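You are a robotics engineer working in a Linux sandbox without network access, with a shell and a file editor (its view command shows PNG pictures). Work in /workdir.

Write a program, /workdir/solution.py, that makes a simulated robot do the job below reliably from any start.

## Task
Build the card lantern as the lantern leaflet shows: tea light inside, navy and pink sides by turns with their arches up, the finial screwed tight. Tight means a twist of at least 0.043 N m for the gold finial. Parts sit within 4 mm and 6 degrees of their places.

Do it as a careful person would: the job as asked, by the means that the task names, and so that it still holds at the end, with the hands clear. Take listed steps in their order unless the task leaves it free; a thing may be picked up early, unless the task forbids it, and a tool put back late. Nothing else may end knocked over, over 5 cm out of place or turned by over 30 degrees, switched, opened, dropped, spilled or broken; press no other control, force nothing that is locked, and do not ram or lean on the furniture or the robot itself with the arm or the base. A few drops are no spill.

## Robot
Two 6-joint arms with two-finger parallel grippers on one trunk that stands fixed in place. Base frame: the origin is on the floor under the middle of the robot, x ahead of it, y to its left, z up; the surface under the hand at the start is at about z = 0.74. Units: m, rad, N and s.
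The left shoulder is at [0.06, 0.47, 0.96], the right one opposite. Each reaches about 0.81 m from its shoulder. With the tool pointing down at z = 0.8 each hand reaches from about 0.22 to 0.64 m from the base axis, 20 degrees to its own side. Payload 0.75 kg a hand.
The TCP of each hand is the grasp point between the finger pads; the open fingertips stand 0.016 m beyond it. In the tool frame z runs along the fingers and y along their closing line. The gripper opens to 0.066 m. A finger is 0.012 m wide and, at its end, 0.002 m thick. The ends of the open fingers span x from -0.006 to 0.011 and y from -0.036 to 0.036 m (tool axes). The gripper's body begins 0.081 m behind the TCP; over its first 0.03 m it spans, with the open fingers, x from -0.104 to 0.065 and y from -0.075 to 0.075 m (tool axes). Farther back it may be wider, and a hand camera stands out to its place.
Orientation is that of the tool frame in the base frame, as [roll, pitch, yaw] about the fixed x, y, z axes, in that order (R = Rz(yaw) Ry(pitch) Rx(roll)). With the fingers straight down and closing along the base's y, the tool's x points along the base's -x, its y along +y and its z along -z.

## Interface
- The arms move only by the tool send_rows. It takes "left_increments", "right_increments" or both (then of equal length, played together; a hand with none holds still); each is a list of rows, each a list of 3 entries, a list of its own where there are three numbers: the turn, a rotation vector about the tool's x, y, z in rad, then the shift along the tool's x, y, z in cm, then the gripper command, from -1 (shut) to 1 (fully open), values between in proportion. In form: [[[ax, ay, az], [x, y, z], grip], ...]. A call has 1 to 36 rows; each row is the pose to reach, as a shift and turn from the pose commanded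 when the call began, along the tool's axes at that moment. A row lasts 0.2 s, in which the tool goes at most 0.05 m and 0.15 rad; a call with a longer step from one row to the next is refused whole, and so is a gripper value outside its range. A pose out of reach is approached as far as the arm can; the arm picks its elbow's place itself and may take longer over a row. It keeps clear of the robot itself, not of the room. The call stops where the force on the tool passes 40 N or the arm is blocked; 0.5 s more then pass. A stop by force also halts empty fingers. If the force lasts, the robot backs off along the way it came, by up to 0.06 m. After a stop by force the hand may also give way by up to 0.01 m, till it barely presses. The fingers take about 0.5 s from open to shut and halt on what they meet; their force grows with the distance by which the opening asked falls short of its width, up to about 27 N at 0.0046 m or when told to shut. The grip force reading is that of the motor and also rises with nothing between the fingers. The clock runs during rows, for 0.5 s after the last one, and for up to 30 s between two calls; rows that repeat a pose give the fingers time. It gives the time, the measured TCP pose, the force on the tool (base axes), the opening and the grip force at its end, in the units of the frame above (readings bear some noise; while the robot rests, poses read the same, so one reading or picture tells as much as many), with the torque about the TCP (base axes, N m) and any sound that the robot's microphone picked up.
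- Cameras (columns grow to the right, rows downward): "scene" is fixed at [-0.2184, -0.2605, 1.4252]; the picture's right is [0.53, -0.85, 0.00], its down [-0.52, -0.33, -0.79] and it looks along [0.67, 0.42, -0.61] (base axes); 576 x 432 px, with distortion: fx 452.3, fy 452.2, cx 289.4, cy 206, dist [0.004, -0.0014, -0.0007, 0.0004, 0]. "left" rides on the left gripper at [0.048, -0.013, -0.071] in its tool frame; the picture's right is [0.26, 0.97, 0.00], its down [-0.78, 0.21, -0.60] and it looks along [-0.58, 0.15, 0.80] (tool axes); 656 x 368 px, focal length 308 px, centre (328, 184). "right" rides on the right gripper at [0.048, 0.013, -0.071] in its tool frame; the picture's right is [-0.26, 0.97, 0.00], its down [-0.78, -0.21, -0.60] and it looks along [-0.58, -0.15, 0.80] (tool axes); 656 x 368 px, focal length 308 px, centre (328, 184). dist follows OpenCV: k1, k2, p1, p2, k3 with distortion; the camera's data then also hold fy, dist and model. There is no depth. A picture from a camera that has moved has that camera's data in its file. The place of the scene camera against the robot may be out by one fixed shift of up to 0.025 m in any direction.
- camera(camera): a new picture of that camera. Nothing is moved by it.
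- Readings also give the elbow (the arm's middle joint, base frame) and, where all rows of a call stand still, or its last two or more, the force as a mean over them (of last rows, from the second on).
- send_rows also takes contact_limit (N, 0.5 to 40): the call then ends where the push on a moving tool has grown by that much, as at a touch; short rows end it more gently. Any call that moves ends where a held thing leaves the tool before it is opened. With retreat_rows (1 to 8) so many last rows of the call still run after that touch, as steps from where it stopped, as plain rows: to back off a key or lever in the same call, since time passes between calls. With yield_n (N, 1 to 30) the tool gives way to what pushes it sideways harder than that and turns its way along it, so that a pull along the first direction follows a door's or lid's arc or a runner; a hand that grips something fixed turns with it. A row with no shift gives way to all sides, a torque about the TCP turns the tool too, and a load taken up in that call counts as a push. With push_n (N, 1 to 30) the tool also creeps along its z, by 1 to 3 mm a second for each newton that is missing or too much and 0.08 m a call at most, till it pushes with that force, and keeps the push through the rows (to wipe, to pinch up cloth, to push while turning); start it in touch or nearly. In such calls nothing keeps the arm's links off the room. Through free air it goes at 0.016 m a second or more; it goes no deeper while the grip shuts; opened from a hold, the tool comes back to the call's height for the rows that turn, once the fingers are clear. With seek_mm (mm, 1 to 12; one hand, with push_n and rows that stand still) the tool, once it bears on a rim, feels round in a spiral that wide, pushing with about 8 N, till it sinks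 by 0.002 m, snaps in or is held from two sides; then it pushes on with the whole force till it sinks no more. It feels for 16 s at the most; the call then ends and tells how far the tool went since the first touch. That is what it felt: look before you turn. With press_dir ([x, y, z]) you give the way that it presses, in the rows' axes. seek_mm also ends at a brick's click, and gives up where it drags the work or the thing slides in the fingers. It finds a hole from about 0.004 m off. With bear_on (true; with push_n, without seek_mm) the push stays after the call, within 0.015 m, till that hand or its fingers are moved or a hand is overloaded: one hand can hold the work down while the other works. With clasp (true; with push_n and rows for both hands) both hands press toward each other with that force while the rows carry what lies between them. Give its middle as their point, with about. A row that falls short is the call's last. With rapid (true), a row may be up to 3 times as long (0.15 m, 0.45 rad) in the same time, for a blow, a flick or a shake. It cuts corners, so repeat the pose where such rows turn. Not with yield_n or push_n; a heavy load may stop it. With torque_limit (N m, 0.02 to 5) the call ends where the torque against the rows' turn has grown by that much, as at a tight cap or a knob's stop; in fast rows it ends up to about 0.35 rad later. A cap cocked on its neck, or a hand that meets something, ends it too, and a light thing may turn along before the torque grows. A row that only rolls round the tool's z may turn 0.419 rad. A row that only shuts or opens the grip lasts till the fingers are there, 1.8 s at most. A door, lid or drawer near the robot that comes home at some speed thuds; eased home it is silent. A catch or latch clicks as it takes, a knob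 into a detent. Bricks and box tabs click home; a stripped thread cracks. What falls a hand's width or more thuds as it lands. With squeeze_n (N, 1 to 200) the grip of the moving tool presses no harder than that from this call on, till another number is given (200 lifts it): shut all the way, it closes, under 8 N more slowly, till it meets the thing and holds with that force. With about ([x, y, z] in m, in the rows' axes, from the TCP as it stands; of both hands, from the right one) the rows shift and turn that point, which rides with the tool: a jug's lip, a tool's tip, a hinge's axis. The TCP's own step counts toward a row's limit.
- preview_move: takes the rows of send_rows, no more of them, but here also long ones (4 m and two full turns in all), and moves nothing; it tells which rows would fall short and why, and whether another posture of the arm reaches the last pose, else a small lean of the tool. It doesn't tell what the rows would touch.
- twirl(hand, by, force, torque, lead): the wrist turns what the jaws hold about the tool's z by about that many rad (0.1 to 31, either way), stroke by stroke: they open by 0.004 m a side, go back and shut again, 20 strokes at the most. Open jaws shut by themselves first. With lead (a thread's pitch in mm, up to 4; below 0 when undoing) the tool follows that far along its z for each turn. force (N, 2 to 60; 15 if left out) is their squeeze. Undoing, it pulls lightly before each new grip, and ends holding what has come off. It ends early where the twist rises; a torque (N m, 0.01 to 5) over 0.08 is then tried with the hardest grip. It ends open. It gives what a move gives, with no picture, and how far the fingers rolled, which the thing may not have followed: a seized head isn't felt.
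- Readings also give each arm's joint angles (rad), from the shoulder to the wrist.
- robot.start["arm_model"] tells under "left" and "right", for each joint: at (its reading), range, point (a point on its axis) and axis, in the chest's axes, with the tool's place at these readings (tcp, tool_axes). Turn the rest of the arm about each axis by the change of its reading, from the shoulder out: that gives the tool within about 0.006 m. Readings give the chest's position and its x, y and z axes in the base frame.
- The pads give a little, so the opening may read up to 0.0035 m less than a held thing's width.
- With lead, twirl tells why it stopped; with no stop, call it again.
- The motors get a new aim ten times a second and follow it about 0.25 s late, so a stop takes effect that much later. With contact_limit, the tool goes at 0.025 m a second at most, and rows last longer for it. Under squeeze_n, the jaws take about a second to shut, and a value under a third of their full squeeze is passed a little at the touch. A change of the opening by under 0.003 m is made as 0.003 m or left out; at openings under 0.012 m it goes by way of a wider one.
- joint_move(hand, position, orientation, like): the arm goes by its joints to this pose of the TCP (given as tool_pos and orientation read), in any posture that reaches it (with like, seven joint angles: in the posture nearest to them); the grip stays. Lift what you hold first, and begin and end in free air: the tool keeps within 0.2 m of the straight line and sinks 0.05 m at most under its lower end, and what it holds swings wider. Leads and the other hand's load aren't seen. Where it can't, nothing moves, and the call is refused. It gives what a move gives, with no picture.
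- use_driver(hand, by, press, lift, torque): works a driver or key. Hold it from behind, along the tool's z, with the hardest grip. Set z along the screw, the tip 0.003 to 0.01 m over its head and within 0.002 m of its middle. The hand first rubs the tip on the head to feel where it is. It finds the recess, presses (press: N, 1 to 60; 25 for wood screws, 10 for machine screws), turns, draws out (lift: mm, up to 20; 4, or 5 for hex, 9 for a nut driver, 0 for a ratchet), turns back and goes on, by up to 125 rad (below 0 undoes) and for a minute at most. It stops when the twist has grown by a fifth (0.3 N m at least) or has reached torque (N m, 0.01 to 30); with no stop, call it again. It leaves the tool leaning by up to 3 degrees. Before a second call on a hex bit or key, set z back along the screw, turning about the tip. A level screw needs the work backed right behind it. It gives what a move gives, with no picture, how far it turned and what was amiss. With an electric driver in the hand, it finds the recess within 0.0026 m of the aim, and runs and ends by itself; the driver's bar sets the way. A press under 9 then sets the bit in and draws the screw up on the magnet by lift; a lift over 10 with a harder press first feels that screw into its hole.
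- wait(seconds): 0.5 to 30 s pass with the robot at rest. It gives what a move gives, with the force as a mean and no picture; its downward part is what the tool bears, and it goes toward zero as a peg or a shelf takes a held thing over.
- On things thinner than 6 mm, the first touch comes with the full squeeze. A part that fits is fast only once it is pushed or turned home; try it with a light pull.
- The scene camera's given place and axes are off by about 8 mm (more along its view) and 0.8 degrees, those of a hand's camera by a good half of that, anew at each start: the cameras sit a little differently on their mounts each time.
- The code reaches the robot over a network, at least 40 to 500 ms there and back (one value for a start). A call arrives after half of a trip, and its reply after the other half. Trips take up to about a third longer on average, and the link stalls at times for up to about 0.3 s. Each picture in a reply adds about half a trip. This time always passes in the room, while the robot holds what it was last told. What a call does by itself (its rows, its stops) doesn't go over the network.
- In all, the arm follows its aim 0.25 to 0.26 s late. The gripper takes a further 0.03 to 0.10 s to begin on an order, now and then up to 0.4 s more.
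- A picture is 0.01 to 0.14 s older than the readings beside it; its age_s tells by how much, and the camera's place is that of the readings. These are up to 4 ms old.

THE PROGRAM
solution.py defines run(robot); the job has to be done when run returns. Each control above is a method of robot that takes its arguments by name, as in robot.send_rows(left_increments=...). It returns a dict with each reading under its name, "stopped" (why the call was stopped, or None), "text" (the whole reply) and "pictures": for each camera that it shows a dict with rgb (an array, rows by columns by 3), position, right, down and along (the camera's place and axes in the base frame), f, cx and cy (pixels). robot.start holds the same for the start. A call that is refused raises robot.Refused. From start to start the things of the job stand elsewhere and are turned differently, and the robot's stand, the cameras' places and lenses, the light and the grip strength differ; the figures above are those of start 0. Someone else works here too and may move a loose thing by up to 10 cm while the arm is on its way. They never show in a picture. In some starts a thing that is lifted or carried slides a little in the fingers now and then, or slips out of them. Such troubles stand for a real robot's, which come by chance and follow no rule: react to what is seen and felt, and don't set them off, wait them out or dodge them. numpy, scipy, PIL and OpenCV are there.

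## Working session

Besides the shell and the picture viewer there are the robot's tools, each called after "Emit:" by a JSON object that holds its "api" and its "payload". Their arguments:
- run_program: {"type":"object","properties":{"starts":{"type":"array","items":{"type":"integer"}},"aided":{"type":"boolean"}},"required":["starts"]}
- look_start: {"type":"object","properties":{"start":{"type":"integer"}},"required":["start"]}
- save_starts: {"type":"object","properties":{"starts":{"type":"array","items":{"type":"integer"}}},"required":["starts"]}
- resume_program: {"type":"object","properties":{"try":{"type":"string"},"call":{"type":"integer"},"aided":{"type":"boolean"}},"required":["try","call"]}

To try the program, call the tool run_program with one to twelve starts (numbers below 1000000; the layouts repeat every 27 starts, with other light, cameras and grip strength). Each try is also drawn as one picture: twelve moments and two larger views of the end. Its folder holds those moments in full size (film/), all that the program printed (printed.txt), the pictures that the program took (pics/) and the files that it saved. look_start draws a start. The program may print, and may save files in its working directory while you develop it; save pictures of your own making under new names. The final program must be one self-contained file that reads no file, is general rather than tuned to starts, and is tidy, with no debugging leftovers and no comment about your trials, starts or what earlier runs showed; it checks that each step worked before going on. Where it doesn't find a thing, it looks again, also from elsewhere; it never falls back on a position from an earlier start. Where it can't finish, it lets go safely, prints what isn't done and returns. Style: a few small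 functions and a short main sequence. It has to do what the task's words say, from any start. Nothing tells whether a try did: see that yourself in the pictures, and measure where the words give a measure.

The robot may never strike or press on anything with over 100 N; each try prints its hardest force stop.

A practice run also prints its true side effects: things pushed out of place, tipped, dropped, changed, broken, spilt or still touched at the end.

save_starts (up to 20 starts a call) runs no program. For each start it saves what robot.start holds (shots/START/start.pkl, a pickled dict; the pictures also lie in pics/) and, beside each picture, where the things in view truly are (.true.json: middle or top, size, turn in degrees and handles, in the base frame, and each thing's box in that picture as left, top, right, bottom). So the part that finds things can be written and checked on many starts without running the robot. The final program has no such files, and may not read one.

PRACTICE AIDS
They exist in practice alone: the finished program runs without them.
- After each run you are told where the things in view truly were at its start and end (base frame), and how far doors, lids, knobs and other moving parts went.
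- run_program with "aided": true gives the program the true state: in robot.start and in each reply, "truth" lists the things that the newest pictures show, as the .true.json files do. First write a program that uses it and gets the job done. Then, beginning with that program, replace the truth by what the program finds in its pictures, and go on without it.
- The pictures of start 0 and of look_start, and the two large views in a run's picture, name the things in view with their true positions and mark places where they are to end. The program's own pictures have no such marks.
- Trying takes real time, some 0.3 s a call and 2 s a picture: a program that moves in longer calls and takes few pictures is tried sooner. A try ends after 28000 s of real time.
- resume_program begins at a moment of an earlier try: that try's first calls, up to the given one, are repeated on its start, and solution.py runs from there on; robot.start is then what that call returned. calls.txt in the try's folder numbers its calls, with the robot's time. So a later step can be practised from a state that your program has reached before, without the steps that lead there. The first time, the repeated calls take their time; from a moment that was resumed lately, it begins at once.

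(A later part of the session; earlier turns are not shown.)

```bash
cd /workdir; cat src/4_arm.py src/5_plan.py
```

```text
# ------------------------------------------------------------------------ arms

class Arm(Node):
    """One arm. As a node it is the true tool frame, which lies off the readings."""

    def __init__(self, world, robot, side):
        super().__init__(world, None, EYE, doubt(0.5, 0.12))
        self.robot, self.side, self.sign = robot, side, 1 if side == 'left' else -1
        self.chain = Chain(1000 * np.array(robot.start['chest position']) + [60, 470 * self.sign, 0])
        self.offset, self.flex = world.states(np.array([1.5, 1.5, 1.5, 3.5, 2, 2]) * DEG), world.states([1.] * 4)
        self.camera = Node(world, self, HAND_CAMERA[side], doubt([3, 3, 6], 0.5))
        self.pads = Node(world, self, EYE, doubt(0, 0))
        self.q, self.held, self.exact = None, None, False
        self.way, self.trim = np.ones(6), np.zeros((2, 6))
        self.read(robot.start)
        self.command, self.grip = self.chain.tool(self.q - self.chain.sag(self.q)), self.opening / 33 - 1
        world.arms.append(self)

    def read(self, reply):
        turn = Rotation.from_euler('xyz', reply[self.side + '_orientation']).as_matrix()
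        rough = np.array(reply[self.side + '_joint angles'])[[0, 1, 3, 4, 5, 6]] * self.mirror()
        q = self.chain.solve(frame(turn, 1000 * np.array(reply[self.side + '_tool_pos'])), rough)
        q = rough if q is None or np.abs(q - rough).max() > 0.03 else q
        if self.q is not None:
            keep = np.exp(-0.005 - norm(q - self.q))
            self.world.loosen(self.index, doubt(0.5, 0.12) * np.sqrt(1 - keep ** 2), keep)
        self.q, self.opening = q, 1000 * reply[self.side + '_opening']

    def mirror(self):
        return np.array([-self.sign, 1, 1, -self.sign, 1, -self.sign])

    def depends(self):
        return [*self.index, *self.offset, *self.flex]

    def error(self, q, x):
        return x[self.offset] + self.chain.sag(q) * [0, *x[self.flex], 0]

    def pose(self, x=None, q=None):
        x, q = self.world.x if x is None else x, self.q if q is None else q
        return self.chain.tool(q + self.error(q, x)) @ self.local(x)

    def parts(self, q=None, opening=None):
        q = self.q if q is None else q
        upper, fore, tool = self.chain.links(q + self.error(q, self.world.x))
        return hand_parts(tool @ self.local(), self.opening if opening is None else opening) + [(LINK, upper), (LINK, fore)]

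    def reach(self, T, near=None):
        """The readings at which the tool truly is at T, or None."""
        q = self.chain.solve(T @ inv(self.local()), np.array([0, 0, 0, 0, 1, 0]) if near is None else near)
        if q is None:
            return None
        q = q - self.error(q, self.world.x)
        return q if (q > Chain.LOW).all() and (q < Chain.HIGH).all() else None

    def line(self, start, end, near, step=8.):
        """Joint angles along the straight way between two tool poses, or None."""
        move, path = untwist(inv(start) @ end), [near]
        count = int(max(norm(move[:3]) / step, norm(move[3:]) / 0.06)) + 1
        for k in range(1, count + 1):
            q = self.reach(start @ twist(move * k / count), path[-1])
            if q is None or np.abs(q - path[-1]).max() > 0.45:
                return None
            path.append(q)
        return path[1:]

    def take(self, reply):
        for arm in self.world.arms:
            arm.read(reply)
        trace('reply', self, reply)
        return reply

    def send(self, commands):
        """Plays commanded tool poses as rows."""
        poses = [self.command]
        for T in commands:
            start, move = poses[-1], untwist(inv(poses[-1]) @ T)
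            count = int(max(norm(move[:3]) / 48, norm(move[3:]) / 0.149)) + 1
            poses += [start @ twist(move * (k + 1) / count) for k in range(count)]
        for k in range(1, len(poses), 36):
            moves = [untwist(inv(self.command) @ T).round(7) for T in poses[k:k + 36]]
            rows = [[m[3:].tolist(), (m[:3] / 10).tolist(), float(self.grip)] for m in moves]
            reply = self.take(self.robot.send_rows(**{self.side + '_increments': rows}))
            self.command = poses[k:k + 36][-1]
            if reply['stopped'] or any('out of reach' in key for key in reply):
                self.command, self.exact = self.chain.tool(self.q - self.chain.sag(self.q)), False
                if reply['stopped']:
                    raise Trouble(f'the {self.side} arm stopped: {reply["stopped"]}')
                return

    def aim(self, q):
        """The command that takes the arm to q against gravity and friction."""
        sag = self.chain.sag(q)
        friction = np.array([2.5, 8 + 340 * abs(sag[1]), 6, 3, 2.5, 3]) / 1000
        return self.chain.tool(q - sag + self.trim[0] + (friction + self.trim[1]) * self.way)

    def drive(self, path, free=True):
        """Follows joint angles, a row each. In free air, what it misses by trims the next moves."""
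        rows, furthest = [], self.q
        for q, ahead in zip(path, [*path[2:], path[-1], path[-1]]):
            back = ((furthest - ahead) * self.way > 0.002) & ((q - furthest) * self.way < 0.002)
            self.way = np.where(back, -self.way, self.way)
            furthest = np.where((q - furthest) * self.way > 0, q, furthest)
            rows.append(self.aim(q))
        trace('drive', self, path, free)
        self.send(rows)
        if free:
            error = np.clip(path[-1] - self.q, -0.02, 0.02)
            self.trim = np.clip(self.trim + [0.35 * error, 0.3 * error * self.way], -0.02, 0.02)

    def go(self, T, step=8., free=True):
        """Moves the tool straight to T."""
        path = self.line(self.pose(), T, self.q, step)
        if path is None:
            raise Trouble(f'the {self.side} arm cannot reach its aim')
        self.drive(path, free)

    def exert(self, q, point, force):
        """How far to command the joints beyond q for a force (N) at a point of the tool frame."""
        J = np.array([apply(self.chain.tool(q + d), point) - apply(self.chain.tool(q), point) for d in 1e-5 * np.eye(6)])
        return Chain.SOFTNESS * (J @ force) / 10

    def hold(self):
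        """The pose of the held thing in the tool frame."""
        return self.pads.local() @ self.held.local()

    def miss(self, T, points):
        return norm(apply(self.pose(), points) - apply(T, points)).max()

    def settle(self, T, within=1.2, points=((0, 0, 0),), tries=4):
        """Moves to T and corrects until the points (tool frame) are that near their places."""
        for _ in range(tries):
            if self.miss(T, points) < within:
                break
            self.go(T)

    def jump(self, q):
        """Goes by the joints, which also makes the commanded pose known again."""
        self.command, self.exact, self.trim = self.chain.tool(q - self.chain.sag(q)), True, 0 * self.trim
        self.take(self.robot.joint_move(
            hand=self.side, position=(self.command[:3, 3] / 1000).tolist(),
            orientation=Rotation.from_matrix(self.command[:3, :3]).as_euler('xyz').tolist(),
            like=np.insert(q * self.mirror(), 2, 0).tolist()))

    def fingers(self, opening):
        before, self.grip = self.grip, float(np.clip(opening / 33 - 1, -1, 1))
        if self.grip != before:
            self.send([self.command] * 2)

    def picture(self):
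        return Picture(self.camera, self.robot.camera(camera=self.side)['pictures'][self.side])


# -------------------------------------------------------------------- planning

def pointing(azimuth, tilt):
    """A tool with a level closing line, leaning from straight down toward an azimuth (degrees)."""
    return rz(azimuth * DEG) @ ry((180 - tilt) * DEG)


def partner(arm):
    return next(a for a in arm.world.arms if a is not arm)


def load(arm, tool):
    return [(arm.held.shape, tool @ arm.hold())] if arm.held else []


def body(arm, q, opening=None):
    return Bulk(arm.parts(q, opening) + load(arm, arm.pose(q=q)))


def surroundings(arm, without=(), other=True):
    """All that the arm must keep clear of."""
    world, mate = arm.world, partner(arm)
    placed = world.placed([arm.held, *without] + ([] if other else [mate.held]))
    return Bulk(placed + [(ROOM, world.board.pose())] + (mate.parts() if other else []))


def strain(q):
    """How awkward a posture is: a stretched elbow, a straight wrist, joints near their ends."""
    if q is None:
        return np.inf
    over = [q[1] - 1.05, 1.6 - q[2], 0.9 - q[2], 0.7 - q[2], 0.5 - abs(q[4]), q[4] - 1.85, abs(q[3]) - 2, abs(q[5]) - 2]
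    return np.maximum(over, 0) ** 2 @ [300, 0.3, 12, 100, 16, 60, 3, 3]


def between(arm, a, b, step):
    count = int(np.abs(b - a) @ [550, 550, 450, 200, 250, 100] / step / 1.5) + 1
    return [a + (b - a) * k / count for k in range(1, count + 1)]


def route(arm, goal, margin=25.):
    """Joint angles to pass on a free way to the goal, or None."""
    room = surroundings(arm)
    ends = [(arm.pose(q=q)[:3, 3], room.gap(body(arm, q))) for q in (arm.q, goal)]

    def free(a, b):
        for q in sorted(between(arm, a, b, 14), key=lambda _: RNG.random()):
            at = arm.pose(q=q)[:3, 3]
            if room.gap(body(arm, q)) < min(margin, *(0.7 * gap - 1 + 0.1 * norm(at - p) for p, gap in ends)):
                return False
        return True

    def exits(q):
        T, found = arm.pose(q=q), [q]
        back = unit((arm.chain.shoulder - T[:3, 3]) * [1, 1, 0])
        for up, far in ((60, 0), (50, 50), (130, 0), (130, 60), (20, 120), (130, 130), (220, 130)):
            via = arm.reach(shift(*(far * back + [0, 0, up])) @ T, q)
            if via is not None and np.abs(via - q).max() < 1.5 and free(q, via):
                found.append(via)
        return found

    def length(way):
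        return np.abs(np.diff(way, axis=0) * [3, 3, 2, 1, 1, 0.5]).max(1).sum()

    if free(arm.q, goal):
        return [goal]
    pairs = sorted(product(exits(arm.q), exits(goal)), key=lambda p: length([arm.q, *p, goal]))
    for middle in ([], [home(arm)]):
        for a, b in pairs:
            way = [a, *middle, b]
            if all(free(p, q) for p, q in zip(way, way[1:])):
                return [q for p, q in zip([arm.q, *way], [*way, goal]) if q is not p]
    return None


def home(arm):
    return arm.reach(shift(330, 330 * arm.sign, 1050) @ pointing(-25 * arm.sign, 15))


def travel(arm, goal, make_room=True):
    """Takes the arm through free air to these joint angles; the other one gives way if it has to."""
    if goal is None:
        raise Trouble(f'the {arm.side} arm cannot reach its aim')
    if not arm.exact:
        arm.jump(arm.q)
    crowded = Bulk(partner(arm).parts()).gap(body(arm, goal)) < 30
    way = None if crowded and make_room else route(arm, goal)
    if way is None and make_room:
        travel(partner(arm), home(partner(arm)), False)
        way = route(arm, goal)
    if way is None:
        raise Trouble(f'no free way for the {arm.side} arm')
    trace('route', arm, way)
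    arm.trim *= 0.3
    path = [q for a, b in zip([arm.q, *way], way) for q in [*between(arm, a, b, 36), b]]
    arm.drive(path[:-1])
    if np.abs(arm.q - goal).max() > 0.3:
        arm.jump(goal)


def information(lens, T, shape, others):
    """What a picture would tell about the pose of a shape at T."""
    found = lens.visible(shape, T, others, 6.)
    if len(found[0]) < 10:
        return np.zeros((6, 6))
    J = (found[3][:, None] @ lens.flow(T, found[1]))[:, 0]
    return J.T * lens.weights(shape, T, *found) @ J


def views(arm, focus, clear):
    """Free postures from which the arm's camera looks at a point."""
    room, camera = surroundings(arm), HAND_CAMERA[arm.side]
    for azimuth, tilt, distance, low in product(range(-100, 101, 20), (-10, 5, 20, 35, 50), (170, 230, 310), (0, 0.35)):
        ray = distance * unit(np.array([0, -low, 1]))
        T = shift(*focus) @ pointing(azimuth - 30 * arm.sign, tilt) @ shift(*-apply(camera, ray))
        q = arm.reach(T)
        if q is not None and strain(q) < 1.5:
            hand = body(arm, q, 66)
            if room.gap(hand) > 20 and (clear is None or clear.gap(hand) > 20):
                yield q


def station(arms, things, clear=None, elsewhere=False):
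    """Takes a free hand to where its camera tells most about these things against the plinth; gives that arm."""
    world, lens = things[0].world, Lens(308, (328, 184), (656, 368))
    focus = np.mean([apply(t.pose(), t.shape.points).mean(0) for t in things], 0)
    targets = [(t, lever(t.shape.points[::5]), world.covariance(world.plinth, t)) for t in things]
    targets.append((world.plinth, lever(apply(inv(world.plinth.pose()), [focus])), np.diag(doubt(1, 0.3) ** 2)))
    rest = {(arm, t): world.placed([t]) + partner(arm).parts() for arm in arms for t, _, _ in targets}

    def outlook(arm, q):
        back, own, spread = inv(arm.pose(q=q) @ arm.camera.local()), arm.parts(q, 66), 0
        for t, L, S in targets:
            H = information(lens, back @ t.pose(), t.shape, Bulk([(s, back @ T) for s, T in rest[arm, t] + own]))
            spread += np.sqrt(np.einsum('nij,jk,nik->', L, np.linalg.solve(np.eye(6) + S @ H, S), L) / len(L))
        return spread * (1 + 0.1 * norm(q - arm.q) + 0.1 * strain(q))

    places = [(arm, q) for arm in arms for q in views(arm, focus, clear) if not elsewhere or norm(q - arm.q) > 0.5]
    for arm, q in sorted(places, key=lambda place: outlook(*place)):
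        if route(arm, q):
            trace('station', arm.side, q, outlook(arm, q))
            travel(arm, q, False)
            arm.fingers(66)
            return arm
    return arms[0]
```

```bash
cd /workdir; cat src/6_hands.py
```

```text
# -------------------------------------------------------------------- handling

class Handling:
    """How a kind of part is handled.

    It has grasps and pairs of grasps for a handover, with their costs; a symmetry; the fingers' width on it and round
    it; the height by which it is lifted from its rest, and the heights between which it is led to its place.
    """

    def __init__(self, grasps, folds, width, opening, lift, heights=(0, 30), swaps=()):
        self.pairs = sorted([*[(cost, G, G) for cost, G in grasps], *swaps], key=lambda pair: pair[0])
        self.turns = [rz(2 * np.pi * k / folds) for k in range(folds)]
        self.width, self.opening, self.lift, self.heights = width, opening, lift, heights


def pinch(point, azimuth, tilt):
    """The tool pose that has the middle of the pads at a point."""
    return shift(*point) @ pointing(azimuth, tilt) @ shift(z=-6)


def deep(point, azimuth, tilt):
    """A pinch above a point that has the lowest corner of the fingertips at its height."""
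    return pinch(np.add(point, [0, 0, 10 * np.cos(tilt * DEG) + 8.5 * np.sin(tilt * DEG)]), azimuth, tilt)


def stray(thing, T, F=EYE):
    """How far a thing is from the pose T, in mm and degrees along the axes F of that pose."""
    return untwist(inv(T @ F) @ thing.pose() @ F) / doubt(1, 1)


def look(arm, thing=None, also=()):
    """Measures the board, the plinth, a thing and others in one picture; tells whether that thing was seen."""
    picture, world = arm.picture(), arm.world
    return {t: picture.measure(t) for t in dict.fromkeys([world.board, world.plinth, thing, *also]) if t}.get(thing)


def jolted(thing, mm, degrees):
    """Allows for a loose thing's having slid."""
    thing.world.loosen(thing.index, doubt([mm, mm, 0], [0, 0, degrees]), 1)


def shaken(things):
    """Allows for the wobble of parts that sit at their places, and for the plinth's having slid."""
    for thing in things:
        thing.world.loosen(thing.index, doubt([0.15, 0.15, 0.05], [1.8, 1.8, 1.5]) if thing.shape is POST
                           else doubt([1, 1, 0.4], [0.3, 0.3, 2]))
    jolted(things[0].world.plinth, 0.5, 0.4)


def awkwardness(arm, room, T, opening, rise):
    """The cost of coming to a tool pose along the fingers and leaving it upward; infinite if it cannot be done."""
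    q = arm.reach(T)
    ways = q is not None and [arm.line(T, end, q, 20) for end in (T @ shift(z=-40), shift(z=rise) @ T)]
    if not ways or not all(ways):
        return np.inf
    postures = [q, *ways[0], ways[1][-1]]
    gap = min(room.gap(Bulk(arm.parts(p, opening))) for p in postures)
    return max(strain(p) for p in postures) + max(8 - gap, 0) ** 2 / 12 if gap > 1.5 else np.inf


def lift(thing, way):
    return way.lift if thing.parent is thing.world.board else way.heights[1]


def choose(world, things, goal, way):
    """The cheapest plan for a goal on the plinth: the thing, and (arm, grasp, turn) at its rest and at the goal."""
    rooms = {(arm, thing): surroundings(arm, [thing], False) for arm, thing in product(world.arms, things)}
    (low, high), least, plan = way.heights, 30, None

    def turned(arm, thing, T, G, rise):
        costs = [awkwardness(arm, rooms[arm, thing], T @ turn @ G, way.opening, rise) for turn in way.turns]
        return min(costs), (arm, G, way.turns[np.argmin(costs)])

    for (extra, G, H), arm in product(way.pairs, world.arms):
        if extra < least:
            last = arm if G is H else partner(arm)
            more, end = turned(last, things[0], world.plinth.pose() @ goal @ shift(z=low), H, high - low)
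            for thing in things if extra + more < least else ():
                cost, start = turned(arm, thing, thing.pose(), G, lift(thing, way))
                if extra + more + cost < least:
                    least, plan = extra + more + cost, (thing, start, end)
    if plan is None:
        raise Trouble(f'there is no way to take the {things[0].name}')
    trace('plan', (least, *plan), goal)
    return plan


def grab(arm, thing, G, way):
    """Goes to a grasp and shuts the fingers, which turns the thing flat between them; checks the hold."""
    arm.go(thing.pose() @ G, 5)
    arm.settle(thing.pose() @ G)
    arm.fingers(0)
    trace('grab', thing.name, arm.opening)
    if not way.width - 4.5 < arm.opening < way.width + 2:
        back_off(arm, way.opening)
        raise Trouble(f'the {thing.name} is not between the fingers')
    error = untwist(inv(arm.pose()) @ thing.pose() @ G) * [1, 0, 1, 0, 1, 0]
    arm.pads.attach(arm, EYE, doubt([1.5, 0.3, 1.5], [1, 2, 1]))
    thing.attach(arm.pads, twist(error) @ inv(G), doubt(0.05, 0.05))
    arm.held = thing


def back_off(arm, opening, distance=40):
    arm.held = None
    arm.fingers(opening)
    arm.go(arm.pose() @ shift(z=-distance), 5)


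def overviews(arm):
    """Takes pictures of the board from several sides."""
    for x, y, azimuth, tilt, distance in ((-20, 30, 30, 0, 300), (-20, 30, 80, 10, 230), (-20, 30, 50, 35, 230),
                                          (-20, 30, -10, 5, 250), (-70, 200, 15, 5, 290)):
        poses = [arm.world.board.pose() @ shift(x, y * arm.sign) @ pointing(-azimuth * arm.sign, tilt)
                 @ shift(*-apply(HAND_CAMERA[arm.side], (distance + far) * unit(np.array([0, -0.15, 1]))))
                 for far in (0, 40, 80)]
        for q in map(arm.reach, poses):
            if q is not None and surroundings(arm, other=False).gap(body(arm, q)) > 30:
                travel(arm, q)
                yield arm.picture()
                break


def find(arm, thing):
    """Searches for a thing that is not where it was, first from here and then from elsewhere."""
    def pictures():
        yield arm.picture()
        arm.go(shift(z=70) @ arm.pose(), 20)
        arm.fingers(66)
        yield arm.picture()
        for eye in (arm, partner(arm)):
            yield from overviews(eye)

    for picture in pictures():
        picture.measure(arm.world.plinth)
        if picture.spot(thing) or picture.measure(thing, 0.6):
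            return
    raise Trouble(f'the {thing.name} is nowhere to be seen')


def pick(world, thing, goal, way):
    """Lifts the thing from wherever it lies by now, and keeps the plan for setting it."""
    arm, confirmed = world.arms[1], False
    for _ in range(5):
        if not thing.parent:
            find(arm, thing)
        _, (arm, G, turn), world.plan = choose(world, [thing], goal, way)
        thing.turn(turn)
        expected, rise = thing.pose(), lift(thing, way)
        arm.fingers(way.opening)
        travel(arm, arm.reach(expected @ G @ shift(z=-40)))
        if not look(arm, thing) and not confirmed:
            find(arm, thing)
            confirmed = norm(stray(thing, expected)[:3]) < 3
        elif norm(stray(thing, expected)) < 15:
            grab(arm, thing, G, way)
            arm.go(shift(z=rise) @ arm.pose(), 3, False)
            return jolted(world.board, 0.4, 0.07)
    raise Trouble(f'the {thing.name} is not seen well enough')


def hand_over(giver, G, way):
    """Passes the held thing to the other hand, which takes it from the opposite side."""
    world, thing, taker, given = giver.world, giver.held, partner(giver), inv(giver.hold())
    turn = min(way.turns, key=lambda R: (R @ G)[:, 2] @ given[:, 2])
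    room = Bulk(world.placed([thing]) + [(ROOM, world.board.pose())])

    def cost(T):
        postures = [(arm, arm.reach(T @ grasp @ shift(z=-z)))
                    for arm, grasp in ((giver, given), (taker, turn @ G)) for z in (0, 50)]
        if any(q is None for _, q in postures):
            return np.inf
        return sum(strain(q) + 0.1 * norm(q[3:]) + max(30 - room.gap(body(arm, q)), 0) for arm, q in postures)

    places = [shift(x, y, z) @ rz((yaw - 90 * giver.sign - heading(given[:, 2])) * DEG)
              for x, y, z, yaw in product((330, 370, 410), (-50, 0, 50), (880, 930), (-15, 0, 15))]
    travel(giver, giver.reach(min(places, key=cost) @ given))
    inspect(giver, taker)
    taker.fingers(way.opening + 6)
    travel(taker, taker.reach(thing.pose() @ turn @ G @ shift(z=-50)), False)
    grab(taker, thing, turn @ G, way)
    thing.turn(turn)
    back_off(giver, way.opening + 6, 50)


def fetch(world, thing, goal, way):
    """Gets the thing into the hand that is to set it; gives that arm and the goal turned to suit."""
    if thing.parent not in [*world.named('roof'), *(arm.pads for arm in world.arms)]:
        pick(world, thing, goal, way)
    arm, G, turn = world.plan
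    if partner(arm).held:
        hand_over(partner(arm), G, way)
    return arm, goal @ turn


def inspect(arm, eye, also=(), clear=None):
    """Measures anew how the thing lies in the fingers, with the hand's own camera or the other one."""
    for again, slip in enumerate((1, 3, 6)):
        if eye is not arm:
            station([eye], [arm.held, *also], clear, again)
        arm.world.loosen(arm.pads.index, slip * doubt([0.7, 0.1, 0.7], [0.3, 1.5, 0.3]), 1)
        if look(eye, arm.held, also=also):
            return
    raise Trouble(f'the {arm.held.name} is not seen in the fingers')


def guide(arm, steps, hold=None):
    """Leads the held thing through (pose, force) steps."""
    hold, q, path = arm.hold() if hold is None else hold, arm.q, []
    for T, force in steps:
        q = arm.reach(T @ inv(hold), q)
        if q is None:
            raise Trouble(f'the {arm.side} arm cannot reach its aim')
        path.append(q + arm.exert(q, hold[:3, 3], force))
    arm.drive(path, False)


def carry(arm, T, step=5.):
    arm.go(T @ inv(arm.hold()), step)


def sweep(arm, poses):
    """The room that the arm takes up now and with the held thing at these poses."""
    postures = [arm.reach(T @ inv(arm.hold())) for T in poses]
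    return Bulk([part for q in [arm.q, *postures] for part in arm.parts(q)])


def release(arm, opening, goal, sigmas):
    """Relaxes, lets go of a thing that sits at its goal and draws back along the fingers."""
    world, thing = arm.world, arm.held
    world.fuse(world.plinth, thing, goal, np.diag((sigmas + doubt([0.3, 0.3, 1], 0.5)) ** -2), np.zeros(6))
    arm.send([arm.chain.tool(arm.q - arm.chain.sag(arm.q))] * 2)
    thing.attach(world.plinth, goal, sigmas)
    back_off(arm, opening)


def verify(eye, thing, also=()):
    """Checks in a picture, if need be from elsewhere, that a thing which was let go sits at its place."""
    for again in range(3):
        if again:
            thing.world.loosen(thing.index, doubt([1, 1, 3], 1), 1)
            eye = station(thing.world.arms, [thing], None, True)
        seen = look(eye, thing, also)
        off = stray(thing, thing.parent.pose() @ thing.rest)
        trace('VERIFY', thing.name, seen, off, fmt(thing.world.plinth.local()))
        if seen and norm(off[:3]) < 2.5 and norm(off[3:5]) < 4:
            return
    raise Trouble(f'the {thing.name} does not sit at its place')
```

```bash
cd /workdir; cat src/7_steps.py src/8_main.py
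```

```text
# ------------------------------------------------------------------- the steps

DOWN, FREE = np.array([0, 0, -1.]), np.zeros(3)
BY_THE_SIDES = Handling([(0.04 * tilt, pinch((0, 0, 15.5), 0, tilt) @ shift(-2, 0, -5)) for tilt in (20, 30, 40)],
                        18, 37, 60, 40)
BY_THE_SHAFT = Handling([(0.16 * (height - 38) + 0.02 * abs(tilt - 42), pinch((-1.5, 0, height), azimuth, tilt))
                         for azimuth, height, tilt in product((90, 270), (38, 46, 58), (28, 35, 42, 50, 58, 66))],
                        3, 14, 26, 32,
                        swaps=[(4 + 0.02 * abs(tilt - 44), pinch((-1.5, 0, 100), azimuth, 50), pinch((-1.5, 0, 38), -azimuth, tilt))
                               for azimuth, tilt in product((90, 270), (42, 50, 58))])
BY_THE_TOP = Handling([(0.02 * tilt + 2 * (y < 0), pinch((0, y, 92), 90, tilt)) for y in (6, -15) for tilt in range(20, 71, 10)],
                      2, 2, 14, 25, (34, 120),
                      swaps=[(4 + 0.04 * abs(a - 50) + 0.04 * abs(b - 40), pinch((0, -15, 92), 90, a), pinch((0, -15, 92), 90, b))
                             for a, b in product(range(30, 71, 10), repeat=2) if a + b >= 90])
BY_THE_WALL = Handling([(0.02 * tilt, deep((44.15, -2 * np.sin(azimuth * DEG), -3), azimuth, tilt))
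                        for azimuth in (90, 270) for tilt in (20, 30, 40, 50, 58, 66)], 6, 29.5, 42, 30)
BY_THE_BOSS = Handling([(0.02 * tilt, deep((0, -1, 39), 90, tilt)) for tilt in range(20, 71, 10)], 6, 25.8, 42, 30)
BY_THE_BARREL = Handling([(0.1 * abs(tilt - 40), deep((0, 0, 2.8), 0, tilt)) for tilt in (30, 40, 50, 60)],
                         18, 22, 40, 30, (6, 25))


def upon(base, goal):
    """A goal on the plinth as it lies on a part that sits a little off its own place."""
    return base.pose() @ inv(base.rest) @ goal


def feed(arm, T, force=2.):
    """Lowers the held thing to T in short stretches, so that it never presses hard; gives the height that is left."""
    height = stray(arm.held, T)[2]
    while height > -2:
        guide(arm, [(T @ shift(z=max(height - d, -1)), force * DOWN) for d in range(1, 6)])
        before, height = height, stray(arm.held, T)[2]
        trace(' feed', stray(arm.held, T))
        if height > before - 1 or height < 1:
            break
    return height


def set_tea_light(arm, goal):
    """Stirs the tea light into the plinth's recess."""
    world, light = arm.world, arm.held
    travel(arm, arm.reach(world.plinth.pose() @ goal @ shift(z=25) @ inv(arm.hold()) @ shift(z=-20)))
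    inspect(arm, arm)
    T = world.plinth.pose() @ goal
    carry(arm, T @ shift(z=9))
    trace(' hover', stray(light, T))
    guide(arm, [(T @ shift(z=h), FREE) for h in (7, 5.5)] + [(T @ shift(*xy, 4), DOWN) for xy in [*ngon(1.3, 8), (0, 0)]])
    trace(' stir', stray(light, T))
    height = feed(arm, T, 1.)
    jolted(world.plinth, 1.5, 1)
    if height > 3:
        arm.go(shift(z=25) @ arm.pose(), 3, False)
        raise Trouble('the tea light does not go into the recess')
    release(arm, 60, goal, doubt([0.7, 0.7, 2], [3, 3, 0.1]))
    verify(arm, light)


def set_post(arm, goal):
    """Dips the leaning post's low corner into the socket, pushes it into the socket's corner and stands it up."""
    world, post = arm.world, arm.held
    F = max((rz(a * DEG) for a in (60, 180, 300)), key=lambda R: abs((arm.hold() @ R)[1, 0]))

    def at(u, v, h, lean=11.):
        return world.plinth.pose() @ goal @ F @ shift(u, v, h) @ ry(lean * DEG) @ inv(F)

    def where():
        trace(' at', stray(post, at(0, 0, 0, 0), F))
        return stray(post, at(0, 0, 0, 0), F)

    travel(arm, arm.reach(at(-4.5, 0, 26) @ inv(arm.hold()) @ shift(z=-25)))
    inspect(arm, arm)
    carry(arm, at(-4.5, 0, 21), 4)
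    ahead = (at(0, 0, 0, 0) @ F)[:3, 0]
    guide(arm, [(at(-4.5, 0, h), f * DOWN) for h, f in ((19, 0), (17, 0), (15.5, 0), (14.5, 0), (14, 0.6), (14, 1.5))]
          + [(at(u, 0, 13.5), 1.5 * DOWN) for u in (-3, -1.5, 0)])
    for push in (0.8, 1.5, 2.3):
        u, _, h = where()[:3]
        if u > 1.8 or h < 11:
            break
        guide(arm, [(at(0, v, 13), 1.5 * DOWN + push * ahead) for v in (0, 1, 1, 0, -1, -1, 0)])
    u = where()[0]
    guide(arm, [(at(u, 0, 13 - 4 * f, 11 * (1 - f)), 2.5 * DOWN + (1 - f) * ahead) for f in np.linspace(0, 1, 10)])
    jolted(world.plinth, 3, 2.5)
    if where()[2] > 10.5 or feed(arm, world.plinth.pose() @ goal) > 3:
        arm.go(shift(z=22) @ arm.pose(), 3, False)
        raise Trouble('the post does not go into its socket')
    release(arm, 26, goal, doubt([0.2, 0.2, 2], [1.5, 1.5, 2]))
    verify(arm, post)


def set_side(arm, goal):
    """Swings the card into the grooves like a door, one edge after the other, and rocks it down them."""
    world, card, eye = arm.world, arm.held, partner(arm)
    posts = [min(world.named('post'), key=lambda p: norm(p.local()[:3, 3] - apply(goal, [0, y, 0]))) for y in (26, -26)]

    def at(across, along, h, angle=0.):
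        """The card with the foot of its leading edge at this point."""
        return world.plinth.pose() @ goal @ shift(across, along, h) @ rz(angle * DEG) @ shift(0, -23, 0)

    def groove(post, h):
        across, along, _ = apply(inv(at(0, 23, 0)) @ post.pose(), [0, 0, h + 14])
        return across, abs(along) - 5.5

    def give_up(why):
        carry(arm, at(0, 23, 122))
        raise Trouble(f'the {card.name} {why}')

    def depth(height):
        """How deep the card's lower corners are in both grooves; they have to be at about this height."""
        shaken(posts)
        jolted(world.plinth, 1, 0.3)
        world.loosen(arm.pads.index, doubt([0.2, 0.05, 0.2], [0.2, 0.5, 0.2]), 1)
        seen = look(eye, card, posts)
        corners = apply(inv(at(0, 23, 0)) @ card.pose(), [[0, 23, 0], [0, -23, 0]])
        trace(' depth', seen, corners.ravel(), np.array([(abs(y) - groove(p, h)[1], groove(p, h)[0]) for p, (_, y, h) in zip(posts, corners)]).ravel())
        if corners[:, 2].max() > height + 13:
            give_up('is caught on a post')
        return seen * min(abs(y) - groove(post, h)[1] for post, (_, y, h) in zip(posts, corners))

    def slide(top, end, rocking):
        phases = np.linspace(0, 1, 21 if rocking else 13)[1:]
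        guide(arm, [(at(0, 23, -7) @ ry(rocking * min(2.8 / (h + 7), 3 * DEG) * np.sin(3 * np.pi * f)) @ shift(z=h + 7), FREE)
                    for f, h in zip(phases, top + (end - top) * phases)])

    out = np.sign(goal[:2, 0] @ goal[:2, 3])
    s = min((out, -out), key=lambda s: strain(arm.reach(at(0, 27, 122, 22 * s) @ inv(arm.hold()))) + 0.3 * (s != out))
    travel(arm, arm.reach(at(0, 16, 124, 22 * s) @ inv(arm.hold())))
    shaken(posts)
    inspect(arm, eye, posts, sweep(arm, [at(0, 23, h) for h in (120, 70, 32)]))
    n, mouth = groove(posts[0], 100)
    for h in (113, 92):
        carry(arm, at(n - s, min(16, mouth - 4), h, 22 * s), 3)
        trace(' door', stray(card, at(n - s, min(16, mouth - 4), h, 22 * s)))
    if stray(card, at(0, 23, 92))[2] > 9:
        give_up('is caught on a post')
    guide(arm, [(at(*door), FREE) for door in [(n - s, e, 92, 22 * s) for e in np.linspace(17, 25, 6)]
                + [(n + d * s, 25.5, 92, 22 * s) for d in np.linspace(-0.5, 2, 4)]
                + [(n + 2 * s * f, 27, 92, 22 * s * f) for f in (1 + np.cos(np.linspace(0, np.pi, 17))) / 2]
                + [(n * (1 - f), 27 - 4 * f, 92 - 4 * f) for f in np.linspace(0, 1, 5)]])
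    engaged, heights = depth(88), (88, 52, 32, 52, 32, 52, 32)
    for top, end in zip(heights, heights[1:]):
        slide(top, end, engaged < 1.3)
        engaged = depth(end)
        if end == 32 and engaged > 0.6:
            release(arm, 14, goal, doubt([0.3, 0.5, 12], 1))
            shaken(posts)
            return verify(eye, card, posts)
    give_up('does not go into its grooves')


def set_lid(arm, goal):
    """Lowers the ring onto the posts, or the roof into the ring, while the other hand's camera watches."""
    world, lid, eye = arm.world, arm.held, partner(arm)
    beneath = world.named('post' if lid.shape is RING else 'crown ring')

    def at(h, x=0., y=0.):
        return upon(world.plinth if lid.shape is RING else beneath[0], goal) @ shift(x, y, h)

    def watch():
        shaken(beneath)
        world.loosen(arm.pads.index, doubt(0.2, [0.2, 1, 0.2]), 1)
        look(eye, lid, beneath)
        trace(' lid', stray(lid, at(0)), fmt(arm.pads.local()))
        return stray(lid, at(0))

    travel(arm, arm.reach(at(34) @ inv(arm.hold())))
    shaken(beneath)
    if lid.shape is ROOF:
        inspect(arm, arm, beneath)
    inspect(arm, eye, beneath, sweep(arm, [at(0), at(15)]))
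    carry(arm, at(15), 3)
    watch()
    for h in (12, 10):
        carry(arm, at(h), 1)
    guide(arm, [(at(h), DOWN * (h < 8)) for h in (8.5, 7.5, 6.5, 5.5, 4.5, 4.5)])
    for radius in (1.5, 3, 4.5, 0):
        off = watch()
        if off[2] < 5 and norm(off[3:5]) < 1.5:
            feed(arm, at(0), 1.5)
            release(arm, 42, goal, doubt([1, 1, 2], 1))
            shaken(beneath)
            return verify(eye, lid, beneath)
        if radius:
            guide(arm, [(at(5, *xy), DOWN) for xy in [*ngon(radius, 12), (radius, 0), (0, 0)]])
    carry(arm, at(25))
    raise Trouble(f'the {lid.name} does not go home')


class Screw:
    """Turns the finial on the roof's stud by swinging the hand round it."""

    def __init__(self, arm, goal):
        self.arm, self.world, self.goal = arm, arm.world, goal
        self.roof, self.finial = self.world.named('roof')[0], self.world.named('finial')[0]
        self.axis, self.hold = shift(*upon(self.roof, goal)[:3, 3]), arm.hold() if arm.held else inv(self.world.plan[1])
        arc = {heading(goal[:, 0]): arm.reach(self.at(heading(goal[:, 0]), 0) @ inv(self.hold))}
        for _ in range(26):
            cost, angle, q = min(self.further(end + step, arc[end]) for end, step in ((min(arc), -5), (max(arc), 5)))
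            if cost < 3:
                arc[angle] = q
        if len(arc) < 6:
            raise Trouble('the hand has no room to turn the finial')
        self.first, self.last, self.posture = max(arc), min(arc), arc[max(arc)]

    def further(self, angle, near):
        """The strain of swinging on from a posture to this angle, the angle, and the posture there."""
        low, high = [self.arm.reach(self.at(angle, h) @ inv(self.hold), near) for h in (0, 24)]
        cost = max(strain(low), strain(high))
        return cost if cost < 3 and np.abs(low - near).max() < 0.3 else np.inf, angle, low

    def at(self, angle, h):
        return self.axis @ shift(z=h) @ rz(angle * DEG)

    def height(self):
        return (inv(upon(self.roof, self.goal)) @ self.finial.pose())[2, 3]

    def swing(self, a, b, force, step=7.5, sink=0.):
        guide(self.arm, [(self.at(x, self.height() - sink), force * DOWN)
                         for x in np.linspace(a, b, int(abs(a - b) / step) + 2)[1:]], self.hold)

    def watch(self, centre=True):
        """Measures the roof and the finial; gives the roof's heading."""
        shaken([self.roof])
        jolted(self.world.plinth, 0.5, 1 if centre else 4)
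        seen = look(self.arm, self.roof, [self.finial])
        if centre:
            self.axis, self.hold = shift(*upon(self.roof, self.goal)[:3, 3]), self.arm.hold() if self.arm.held else self.hold
        trace(' screw', seen, '%.2f' % self.height(), fmt(inv(self.axis) @ self.finial.pose()), '%.1f' % (untwist(upon(self.roof, EYE))[5] / DEG))
        return heading(upon(self.roof, EYE)[:, 0])

    def start(self):
        """Sets the finial on the stud with a first stroke, and leaves it there."""
        arm = self.arm
        travel(arm, arm.reach(self.at(self.first, 24) @ inv(self.hold), self.posture))
        inspect(arm, arm, [self.roof])
        for h in (15, 12, 10.5):
            if h > 11:
                self.watch()
            carry(arm, self.at(self.first, h), 1 if h < 15 else 3)
        guide(arm, [(self.at(self.first, h), DOWN * (h < 8)) for h in (9.5, 8.5, 7.5, 6.5, 6, 6)])
        self.swing(self.first, self.last, 1.5, sink=0.5)
        self.world.loosen(arm.pads.index, doubt(0.4, [0.2, 1, 0.2]), 1)
        self.watch()
        if self.height() > 6.7 or norm((inv(self.axis) @ self.finial.pose())[:2, 3]) > 1.5:
            arm.go(shift(z=20) @ arm.pose(), 3, False)
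            raise Trouble('the finial does not take the thread')
        height, arm.held = self.height(), None
        self.finial.attach(self.roof, shift(z=BOSS_TOP), doubt([0.1, 0.1, 0.5], [0.5, 0.5, 0.1]))
        self.world.x[self.finial.index[2]] = height
        self.regrip(self.last)

    def rejoin(self):
        """Brings the open hand back round a finial that is on its thread."""
        self.arm.fingers(40)
        travel(self.arm, self.arm.reach(self.at(self.first, 30) @ inv(self.hold), self.posture))
        self.watch()
        self.arm.go(self.at(self.first, self.height()) @ inv(self.hold), 3)

    def regrip(self, angle):
        """Lets go, swings back from that angle and looks; gives the heading of the roof at rest."""
        self.arm.fingers(36)
        self.swing(angle, self.first, 0)
        self.world.loosen(self.finial.index, doubt([0, 0, 0.3], 0), 1)
        return self.watch()

    def run_down(self):
        """Screws with long strokes till less than a turn is left; the thread's pitch is 1 mm."""
        stroke = (self.first - self.last) / 360
        for turns in np.arange(0, 11, stroke):
            if self.height() < 0.9:
                return
            if turns > 3 and self.height() > 5.5:
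                self.finial.attach(self.world.plinth, inv(self.world.plinth.pose()) @ self.finial.pose(), doubt(0.5, 1))
                break
            self.arm.fingers(0)
            self.swing(self.first, self.last, 1)
            self.world.x[self.finial.index[2]] -= stroke
            self.regrip(self.last)
        back_off(self.arm, 40)
        raise Trouble('the finial does not go down the thread')

    def tighten(self):
        """Presses the lantern onto the mat and turns on in short steps, till the fingers slip or the plinth does.

        Either takes several times the twist that is asked for. It shows in the roof's being dragged round.
        """
        rest, tight = self.watch(), False
        for _ in range(int(640 / (self.first - self.last))):
            self.arm.fingers(0)
            drags = []
            for angle in np.arange(self.first - 12, self.last - 1, -12):
                self.swing(angle + 12, angle, 3.5, 4)
                drags.append(rest - self.watch(False))
                tight = drags[-1] > 8 or sum(drag > 2 for drag in drags[-3:]) == 3
                if tight:
                    break
            rest = self.regrip(angle)
            if tight and self.height() < 0.5:
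                break
        back_off(self.arm, 40)
        if self.height() > 0.5:
            raise Trouble('the finial does not seat')


def set_finial(arm, goal):
    travel(partner(arm), home(partner(arm)))
    screw = Screw(arm, goal)
    if arm.held:
        screw.start()
    else:
        screw.rejoin()
    screw.run_down()
    screw.tighten()

# --------------------------------------------------------------------- the job

STEPS = [('tea light', RECESS, BY_THE_SIDES, set_tea_light),
         *[('post', SOCKETS[k] @ shift(z=4), BY_THE_SHAFT, set_post) for k in (5, 4, 0, 3, 1, 2)],
         *[('navy side', SIDES[k], BY_THE_TOP, set_side) for k in (5, 3, 1)],
         *[('pink side', SIDES[k], BY_THE_TOP, set_side) for k in (0, 2, 4)],
         ('crown ring', CROWN, BY_THE_WALL, set_lid),
         ('roof', CROWN, BY_THE_BOSS, set_lid),
         ('finial', CROWN @ shift(z=BOSS_TOP), BY_THE_BARREL, set_finial)]


def lay_out(world, scene):
    """Finds the board roughly in the scene picture and enters the kit, with the parts that have holders in them."""
    camera = Node(world, None, frame(np.transpose([scene[axis] for axis in ('right', 'down', 'along')]),
                                     1000 * np.array(scene['position'])), doubt(0, 0))
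    board = world.board = Thing(world, 'board', BOARD, None, Picture(camera, scene).locate(), doubt([20, 20, 3], [0.1, 0.1, 1.5]))
    world.plinth = Thing(world, 'plinth', PLINTH, board, EYE, doubt([0.3, 0.3, 0.05], [0.02, 0.02, 0.2]))
    for T in STAND:
        Thing(world, 'post', POST, board, T, doubt([0.3, 0.3, 0.1], [1, 1, 2]))
    for T in RACK:
        Thing(world, 'side', CARD, board, T @ ry(-1.3 * DEG), doubt([0.5, 1, 0.1], [0.2, 1.5, 1]))
    Thing(world, 'crown ring', RING, board, RING_REST, doubt([1, 1, 0.2], [0.2, 0.2, 1]))
    for name, shape in (('roof', ROOF), ('tea light', TEA_LIGHT), ('finial', FINIAL)):
        Thing(world, name, shape)


def survey(world):
    """Looks the board over: finds the loose parts, tells the sides apart, and learns the arms' and cameras' errors."""
    votes = {card: np.zeros(len(PALETTE)) for card in world.named('side')}
    for arm in world.arms:
        arm.fingers(66)
        travel(arm, home(arm), False)
    for arm in world.arms:
        known = False
        for k, picture in enumerate(overviews(arm)):
            if k == 0:
                picture.fingertips()
            known = picture.measure(world.plinth, 0.5 if known else 0.7) or known
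            if known:
                picture.measure(world.board)
                for thing in world.things[1:]:
                    if thing in votes:
                        votes[thing] += np.bincount(picture.shows(thing), minlength=len(PALETTE))
                    elif not thing.parent:
                        picture.spot(thing)
        if not known:
            raise Trouble('the plinth is not seen')
        travel(arm, home(arm))
    for card, count in votes.items():
        card.name = 'navy side' if count[NAVY] > count[PINK] else 'pink side'
        trace(' colour', card.name, count)
    if len(world.named('navy side')) != 3:
        raise Trouble('the colours of the sides are not clear')


def recover(world, thing, way):
    """After a failure: a thing that has left the fingers has to be found anew."""
    for arm in world.arms:
        if arm.held and arm.opening < way.width - 4.5:
            arm.held = thing.parent = None


def assemble(world, name, goal, way, setter):
    """Fetches a part and sets it at its goal, in several goes if need be."""
    things = [t for t in world.named(name) if t.parent is not world.plinth]
    thing = choose(world, things, goal, way)[0] if len(things) > 1 else things[0]
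    for _ in range(6):
        try:
            return setter(*fetch(world, thing, goal, way))
        except Trouble as why:
            print(f'Once more, since {why}.')
            recover(world, thing, way)
    raise Trouble(f'the {name} could not be set')


def put_down(arm):
    """Sets what the hand still holds on a free patch of the mat."""
    world, room = arm.world, surroundings(arm, other=False)
    places = [world.board.pose() @ shift(x, y) @ rz(a * DEG)
              for x, y, a in product((-150, -110), range(-240, 241, 60), range(0, 360, 30))]

    def cost(T):
        q = arm.reach(T @ shift(z=25) @ inv(arm.hold()))
        return np.inf if q is None else strain(q) - room.gap(body(arm, q))

    T = min(places, key=cost)
    travel(arm, arm.reach(T @ shift(z=25) @ inv(arm.hold())))
    feed(arm, T, 1.)
    arm.held.attach(world.board, inv(world.board.pose()) @ T, doubt(2, 2))
    back_off(arm, min(arm.opening + 14, 66))


def clear_hands(world):
    for arm in sorted(world.arms, key=lambda a: not a.held):
        try:
            if arm.held:
                put_down(arm)
            travel(arm, home(arm))
        except (Trouble, arm.robot.Refused) as why:
            print(f'The {arm.side} hand is not clear: {why}.')


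def run(robot):
    world, todo = World(), list(STEPS)
    for side in ('left', 'right'):
        Arm(world, robot, side)
    lay_out(world, robot.start['pictures']['scene'])
    try:
        survey(world)
        while todo:
            assemble(world, *todo[0])
            todo.pop(0)
        print('The lantern is built.')
    except (Trouble, robot.Refused) as why:
        print(f'Stopped, since {why}. Not done: {", ".join(step[0] for step in todo)}.')
    clear_hands(world)
```

```bash
cd /workdir; cat dev/harness.py; cat mk.py; grep -n "Once more" runs/040_start1/printed.txt; wc -l runs/040_start1/printed.txt
```

```text
# ---- development harness
import pickle, time, os, glob, sys
np.set_printoptions(precision=2, suppress=True, linewidth=170)
DEV = type('D', (), dict(n=0, t=0., pics=[], world=None, verbose=True, calls=0, last=None, log=[], path=None, spent={}))
T0 = time.time()
def P(*a): print('[%d %.0fs]' % (DEV.calls, DEV.t), *a, flush=True)
def fmt(T):
    v = untwist(T); return '%s%s' % (v[:3].round(2), (v[3:] / DEG).round(2))
class Spy:
    def __init__(s, robot): s._r = robot; s.start = robot.start; s.Refused = robot.Refused
    def __getattr__(s, name):
        f = getattr(s._r, name)
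        def g(**kw):
            DEV.calls += 1
            DEV.kw = kw; t = time.time(); r = f(**kw); DEV.spent[name] = DEV.spent.get(name, 0) + time.time() - t; DEV.t = r.get('time', DEV.t); DEV.last = {**(DEV.last or {}), **r}
            return r
        return g
    def __reduce__(s): return (dict, ())
def overlay(pic):
    im = pic.drawn if hasattr(pic, 'drawn') else cv2.resize(pic.rgb.astype('uint8')[:, :, ::-1], None, fx=2, fy=2, interpolation=cv2.INTER_CUBIC)
    back = inv(pic.camera.pose())
    for t in pic.done[-1:]:
        for p in pic.lens.visible(t.shape, back @ t.pose(), pic.others(t), 5.)[2]:
            cv2.circle(im, (int(round(2 * p[0] + 0.5)), int(round(2 * p[1] + 0.5))), 1, (0, 0, 255), -1)
    return im
def flush_pic():
    if DEV.pics:
        pic, name = DEV.pics.pop()
        im = pic.drawn
        cv2.imwrite(name, im[::-1, ::-1] if im.shape[1] == 1312 else im, [cv2.IMWRITE_JPEG_QUALITY, 88])
_measure = Picture.measure
def measure(pic, thing, *a, **k):
    if not hasattr(pic, 'done'):
        flush_pic(); pic.done = []; DEV.n += 1; pic.tag = 'v%04d' % DEV.calls; DEV.pics.append((pic, pic.tag + '.jpg'))
        pickle.dump((pic.world, pic.camera, cv2.imencode('.png', pic.rgb.astype('uint8'))[1], pic.lens), open(pic.tag + '.pkl', 'wb'))
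    ok = _measure(pic, thing, *a, **k)
    pic.done.append(thing); pic.drawn = overlay(pic)
    return ok
Picture.measure = measure
def trace(kind, *a):
    if kind == 'fit':
        pic, thing, share, T, S, fit = a
        if fit and share > 0:
            d = untwist(inv(T) @ fit[0])
            P('  fit', getattr(pic.camera.parent, 'side', 'scene')[0], getattr(thing, 'name', 'tips'), '%.2f m%.0f' % (share, d @ np.linalg.solve(S + 1e-12 * np.eye(6), d)), fmt(inv(T) @ fit[0]))
    elif kind == 'reply':
        arm, r = a
        f, names = sys._getframe(), []
        while f: names.append(f.f_code.co_name); f = f.f_back
        DEV.log.append(dict(call=DEV.calls, t=DEV.t, side=arm.side, shoulder=arm.chain.shoulder, command=arm.command, rows=DEV.kw.get(arm.side + '_increments'), q=arm.q, opening=arm.opening, names=names[2:9],
                            path=DEV.path if 'drive' in names else None, held=arm.held and arm.held.name, way=arm.way, trim=arm.trim.copy(), force=r[arm.side + '_contact_force'], stopped=r['stopped']))
        odd = [k for k in r if not k.startswith(('left_', 'right_', 'chest')) and k not in ('stopped', 'text', 'time', 'pictures', 'truth') and 'joints allow' not in k]
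        if r.get('stopped') or odd: P('  reply', arm.side, r.get('stopped'), {k: r[k] for k in odd}, arm.opening, r[arm.side + '_grip_force'], r[arm.side + '_contact_force'])
    elif kind == 'route': pass
    elif kind == 'drive': DEV.path = a[1:]
    elif kind == 'plan':
        c, thing, (a1, G1, t1), (a2, G2, t2) = a[0]
        d = lambda T: 'az %.0f tilt %.0f' % (np.arctan2(T[1, 2], T[0, 2]) / DEG, np.arccos(-T[2, 2]) / DEG)
        P('PLAN %.1f' % c, thing.name, a1.side, G1[:3, 3].round(), d(thing.pose() @ t1 @ G1), '->', a2.side, G2[:3, 3].round(), d(a[1] @ t2 @ G2))
    elif kind == 'spread': P('  spread', a[0].name, '%.2f' % a[1])
    else: P(kind, *a)
def checkpoint(obj, name):
    pickle.dump((obj, DEV.calls), open('cp_%s_%.2f.pkl' % (name.replace(' ', ''), DEV.t), 'wb')); P('CHECKPOINT', name, 'wall %.0f cpu %.0f' % (time.time() - T0, time.process_time()), {k: round(v) for k, v in DEV.spent.items()})
SHAPES = {k: v for k, v in list(globals().items()) if isinstance(v, Shape)}
def shape_named(n): return globals()[n]
Shape.__reduce__ = lambda s: (shape_named, (next(k for k, v in SHAPES.items() if v is s),))
def restore(robot):
    t = robot.start['time']
    def dist(f):
        if abs(float(f[:-4].split('_')[-1]) - t) > 1.5: return 9
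        try: w = pickle.load(open(f, 'rb'))[0]
        except Exception: return 9
        return round(sum(np.abs(a.q - np.array(robot.start[a.side + '_joint angles'])[[0, 1, 3, 4, 5, 6]] * a.mirror()).max() for a in w.arms), 3) + abs(float(f[:-4].split('_')[-1]) - t) / 100
    f = min(sorted(glob.glob('/workdir/runs/*/cp_*.pkl'), reverse=True), key=dist)
    w, DEV.calls = pickle.load(open(f, 'rb')); DEV.t = t; P('restored', f, dist(f))
    for a in w.arms: a.robot = robot; a.read(robot.start)
    return w
_assemble, _survey, _run, _fetch = assemble, survey, run, fetch
def assemble(world, name, *a):
    _assemble(world, name, *a); world.done += 1; checkpoint(world, name)
def fetch(world, *a):
    r = _fetch(world, *a); checkpoint(world, 'held'); return r
def survey(world):
    _survey(world); sd = np.sqrt(np.diag(world.P)); world.done = 0
    for a in world.arms: P('off', world.x[a.offset] / DEG, sd[a.offset] / DEG, 'mount', world.x[a.camera.index] / doubt(1, 1), sd[a.camera.index][:3])
    P('board', fmt(world.board.pose())); checkpoint(world, 'survey')
def run(robot):
    robot = Spy(robot)
    try:
        if robot.start['time'] == 0: return _run(robot)
        w = restore(robot)
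        for step in STEPS[w.done:][:globals().get('ONLY', 99)]: assemble(w, *step)
        if w.done == len(STEPS): clear_hands(w)
    finally: flush_pic(); pickle.dump(DEV.log, open('log.pkl', 'wb')); print(' ' * 2500); P('END')
_me = type(sys)('lantern'); _me.__dict__.update(globals()); sys.modules['lantern'] = _me
for _k, _v in list(globals().items()):
    if (isinstance(_v, type) or _k == 'shape_named') and _v.__module__ == __name__: _v.__module__ = 'lantern'
import sys,glob
src=''.join(open(f).read() for f in sorted(glob.glob('/workdir/src/[0-9]*.py')))
open('/workdir/dev/core.py','w').write(src+'\ndef trace(*a): pass\n')
if len(sys.argv)>1:
    if sys.argv[1]=='final':
        import re
        open('/workdir/solution.py','w').write(re.sub(r'(?m)^ *trace\(.*\n','',src).rstrip()+'\n')
    else:
        open('/workdir/solution.py','w').write(src+'\n'+''.join(open(f).read() for f in ['/workdir/dev/harness.py']+sys.argv[1:]))
279:Once more, since the right arm stopped: stopped in row 4 (right hand): the force on the tool passed its limit at 40 N (the readings are from after the stop); the commanded pose is now the measured one.
601:Once more, since the crown ring does not sit at its place.
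1052 runs/040_start1/printed.txt
```

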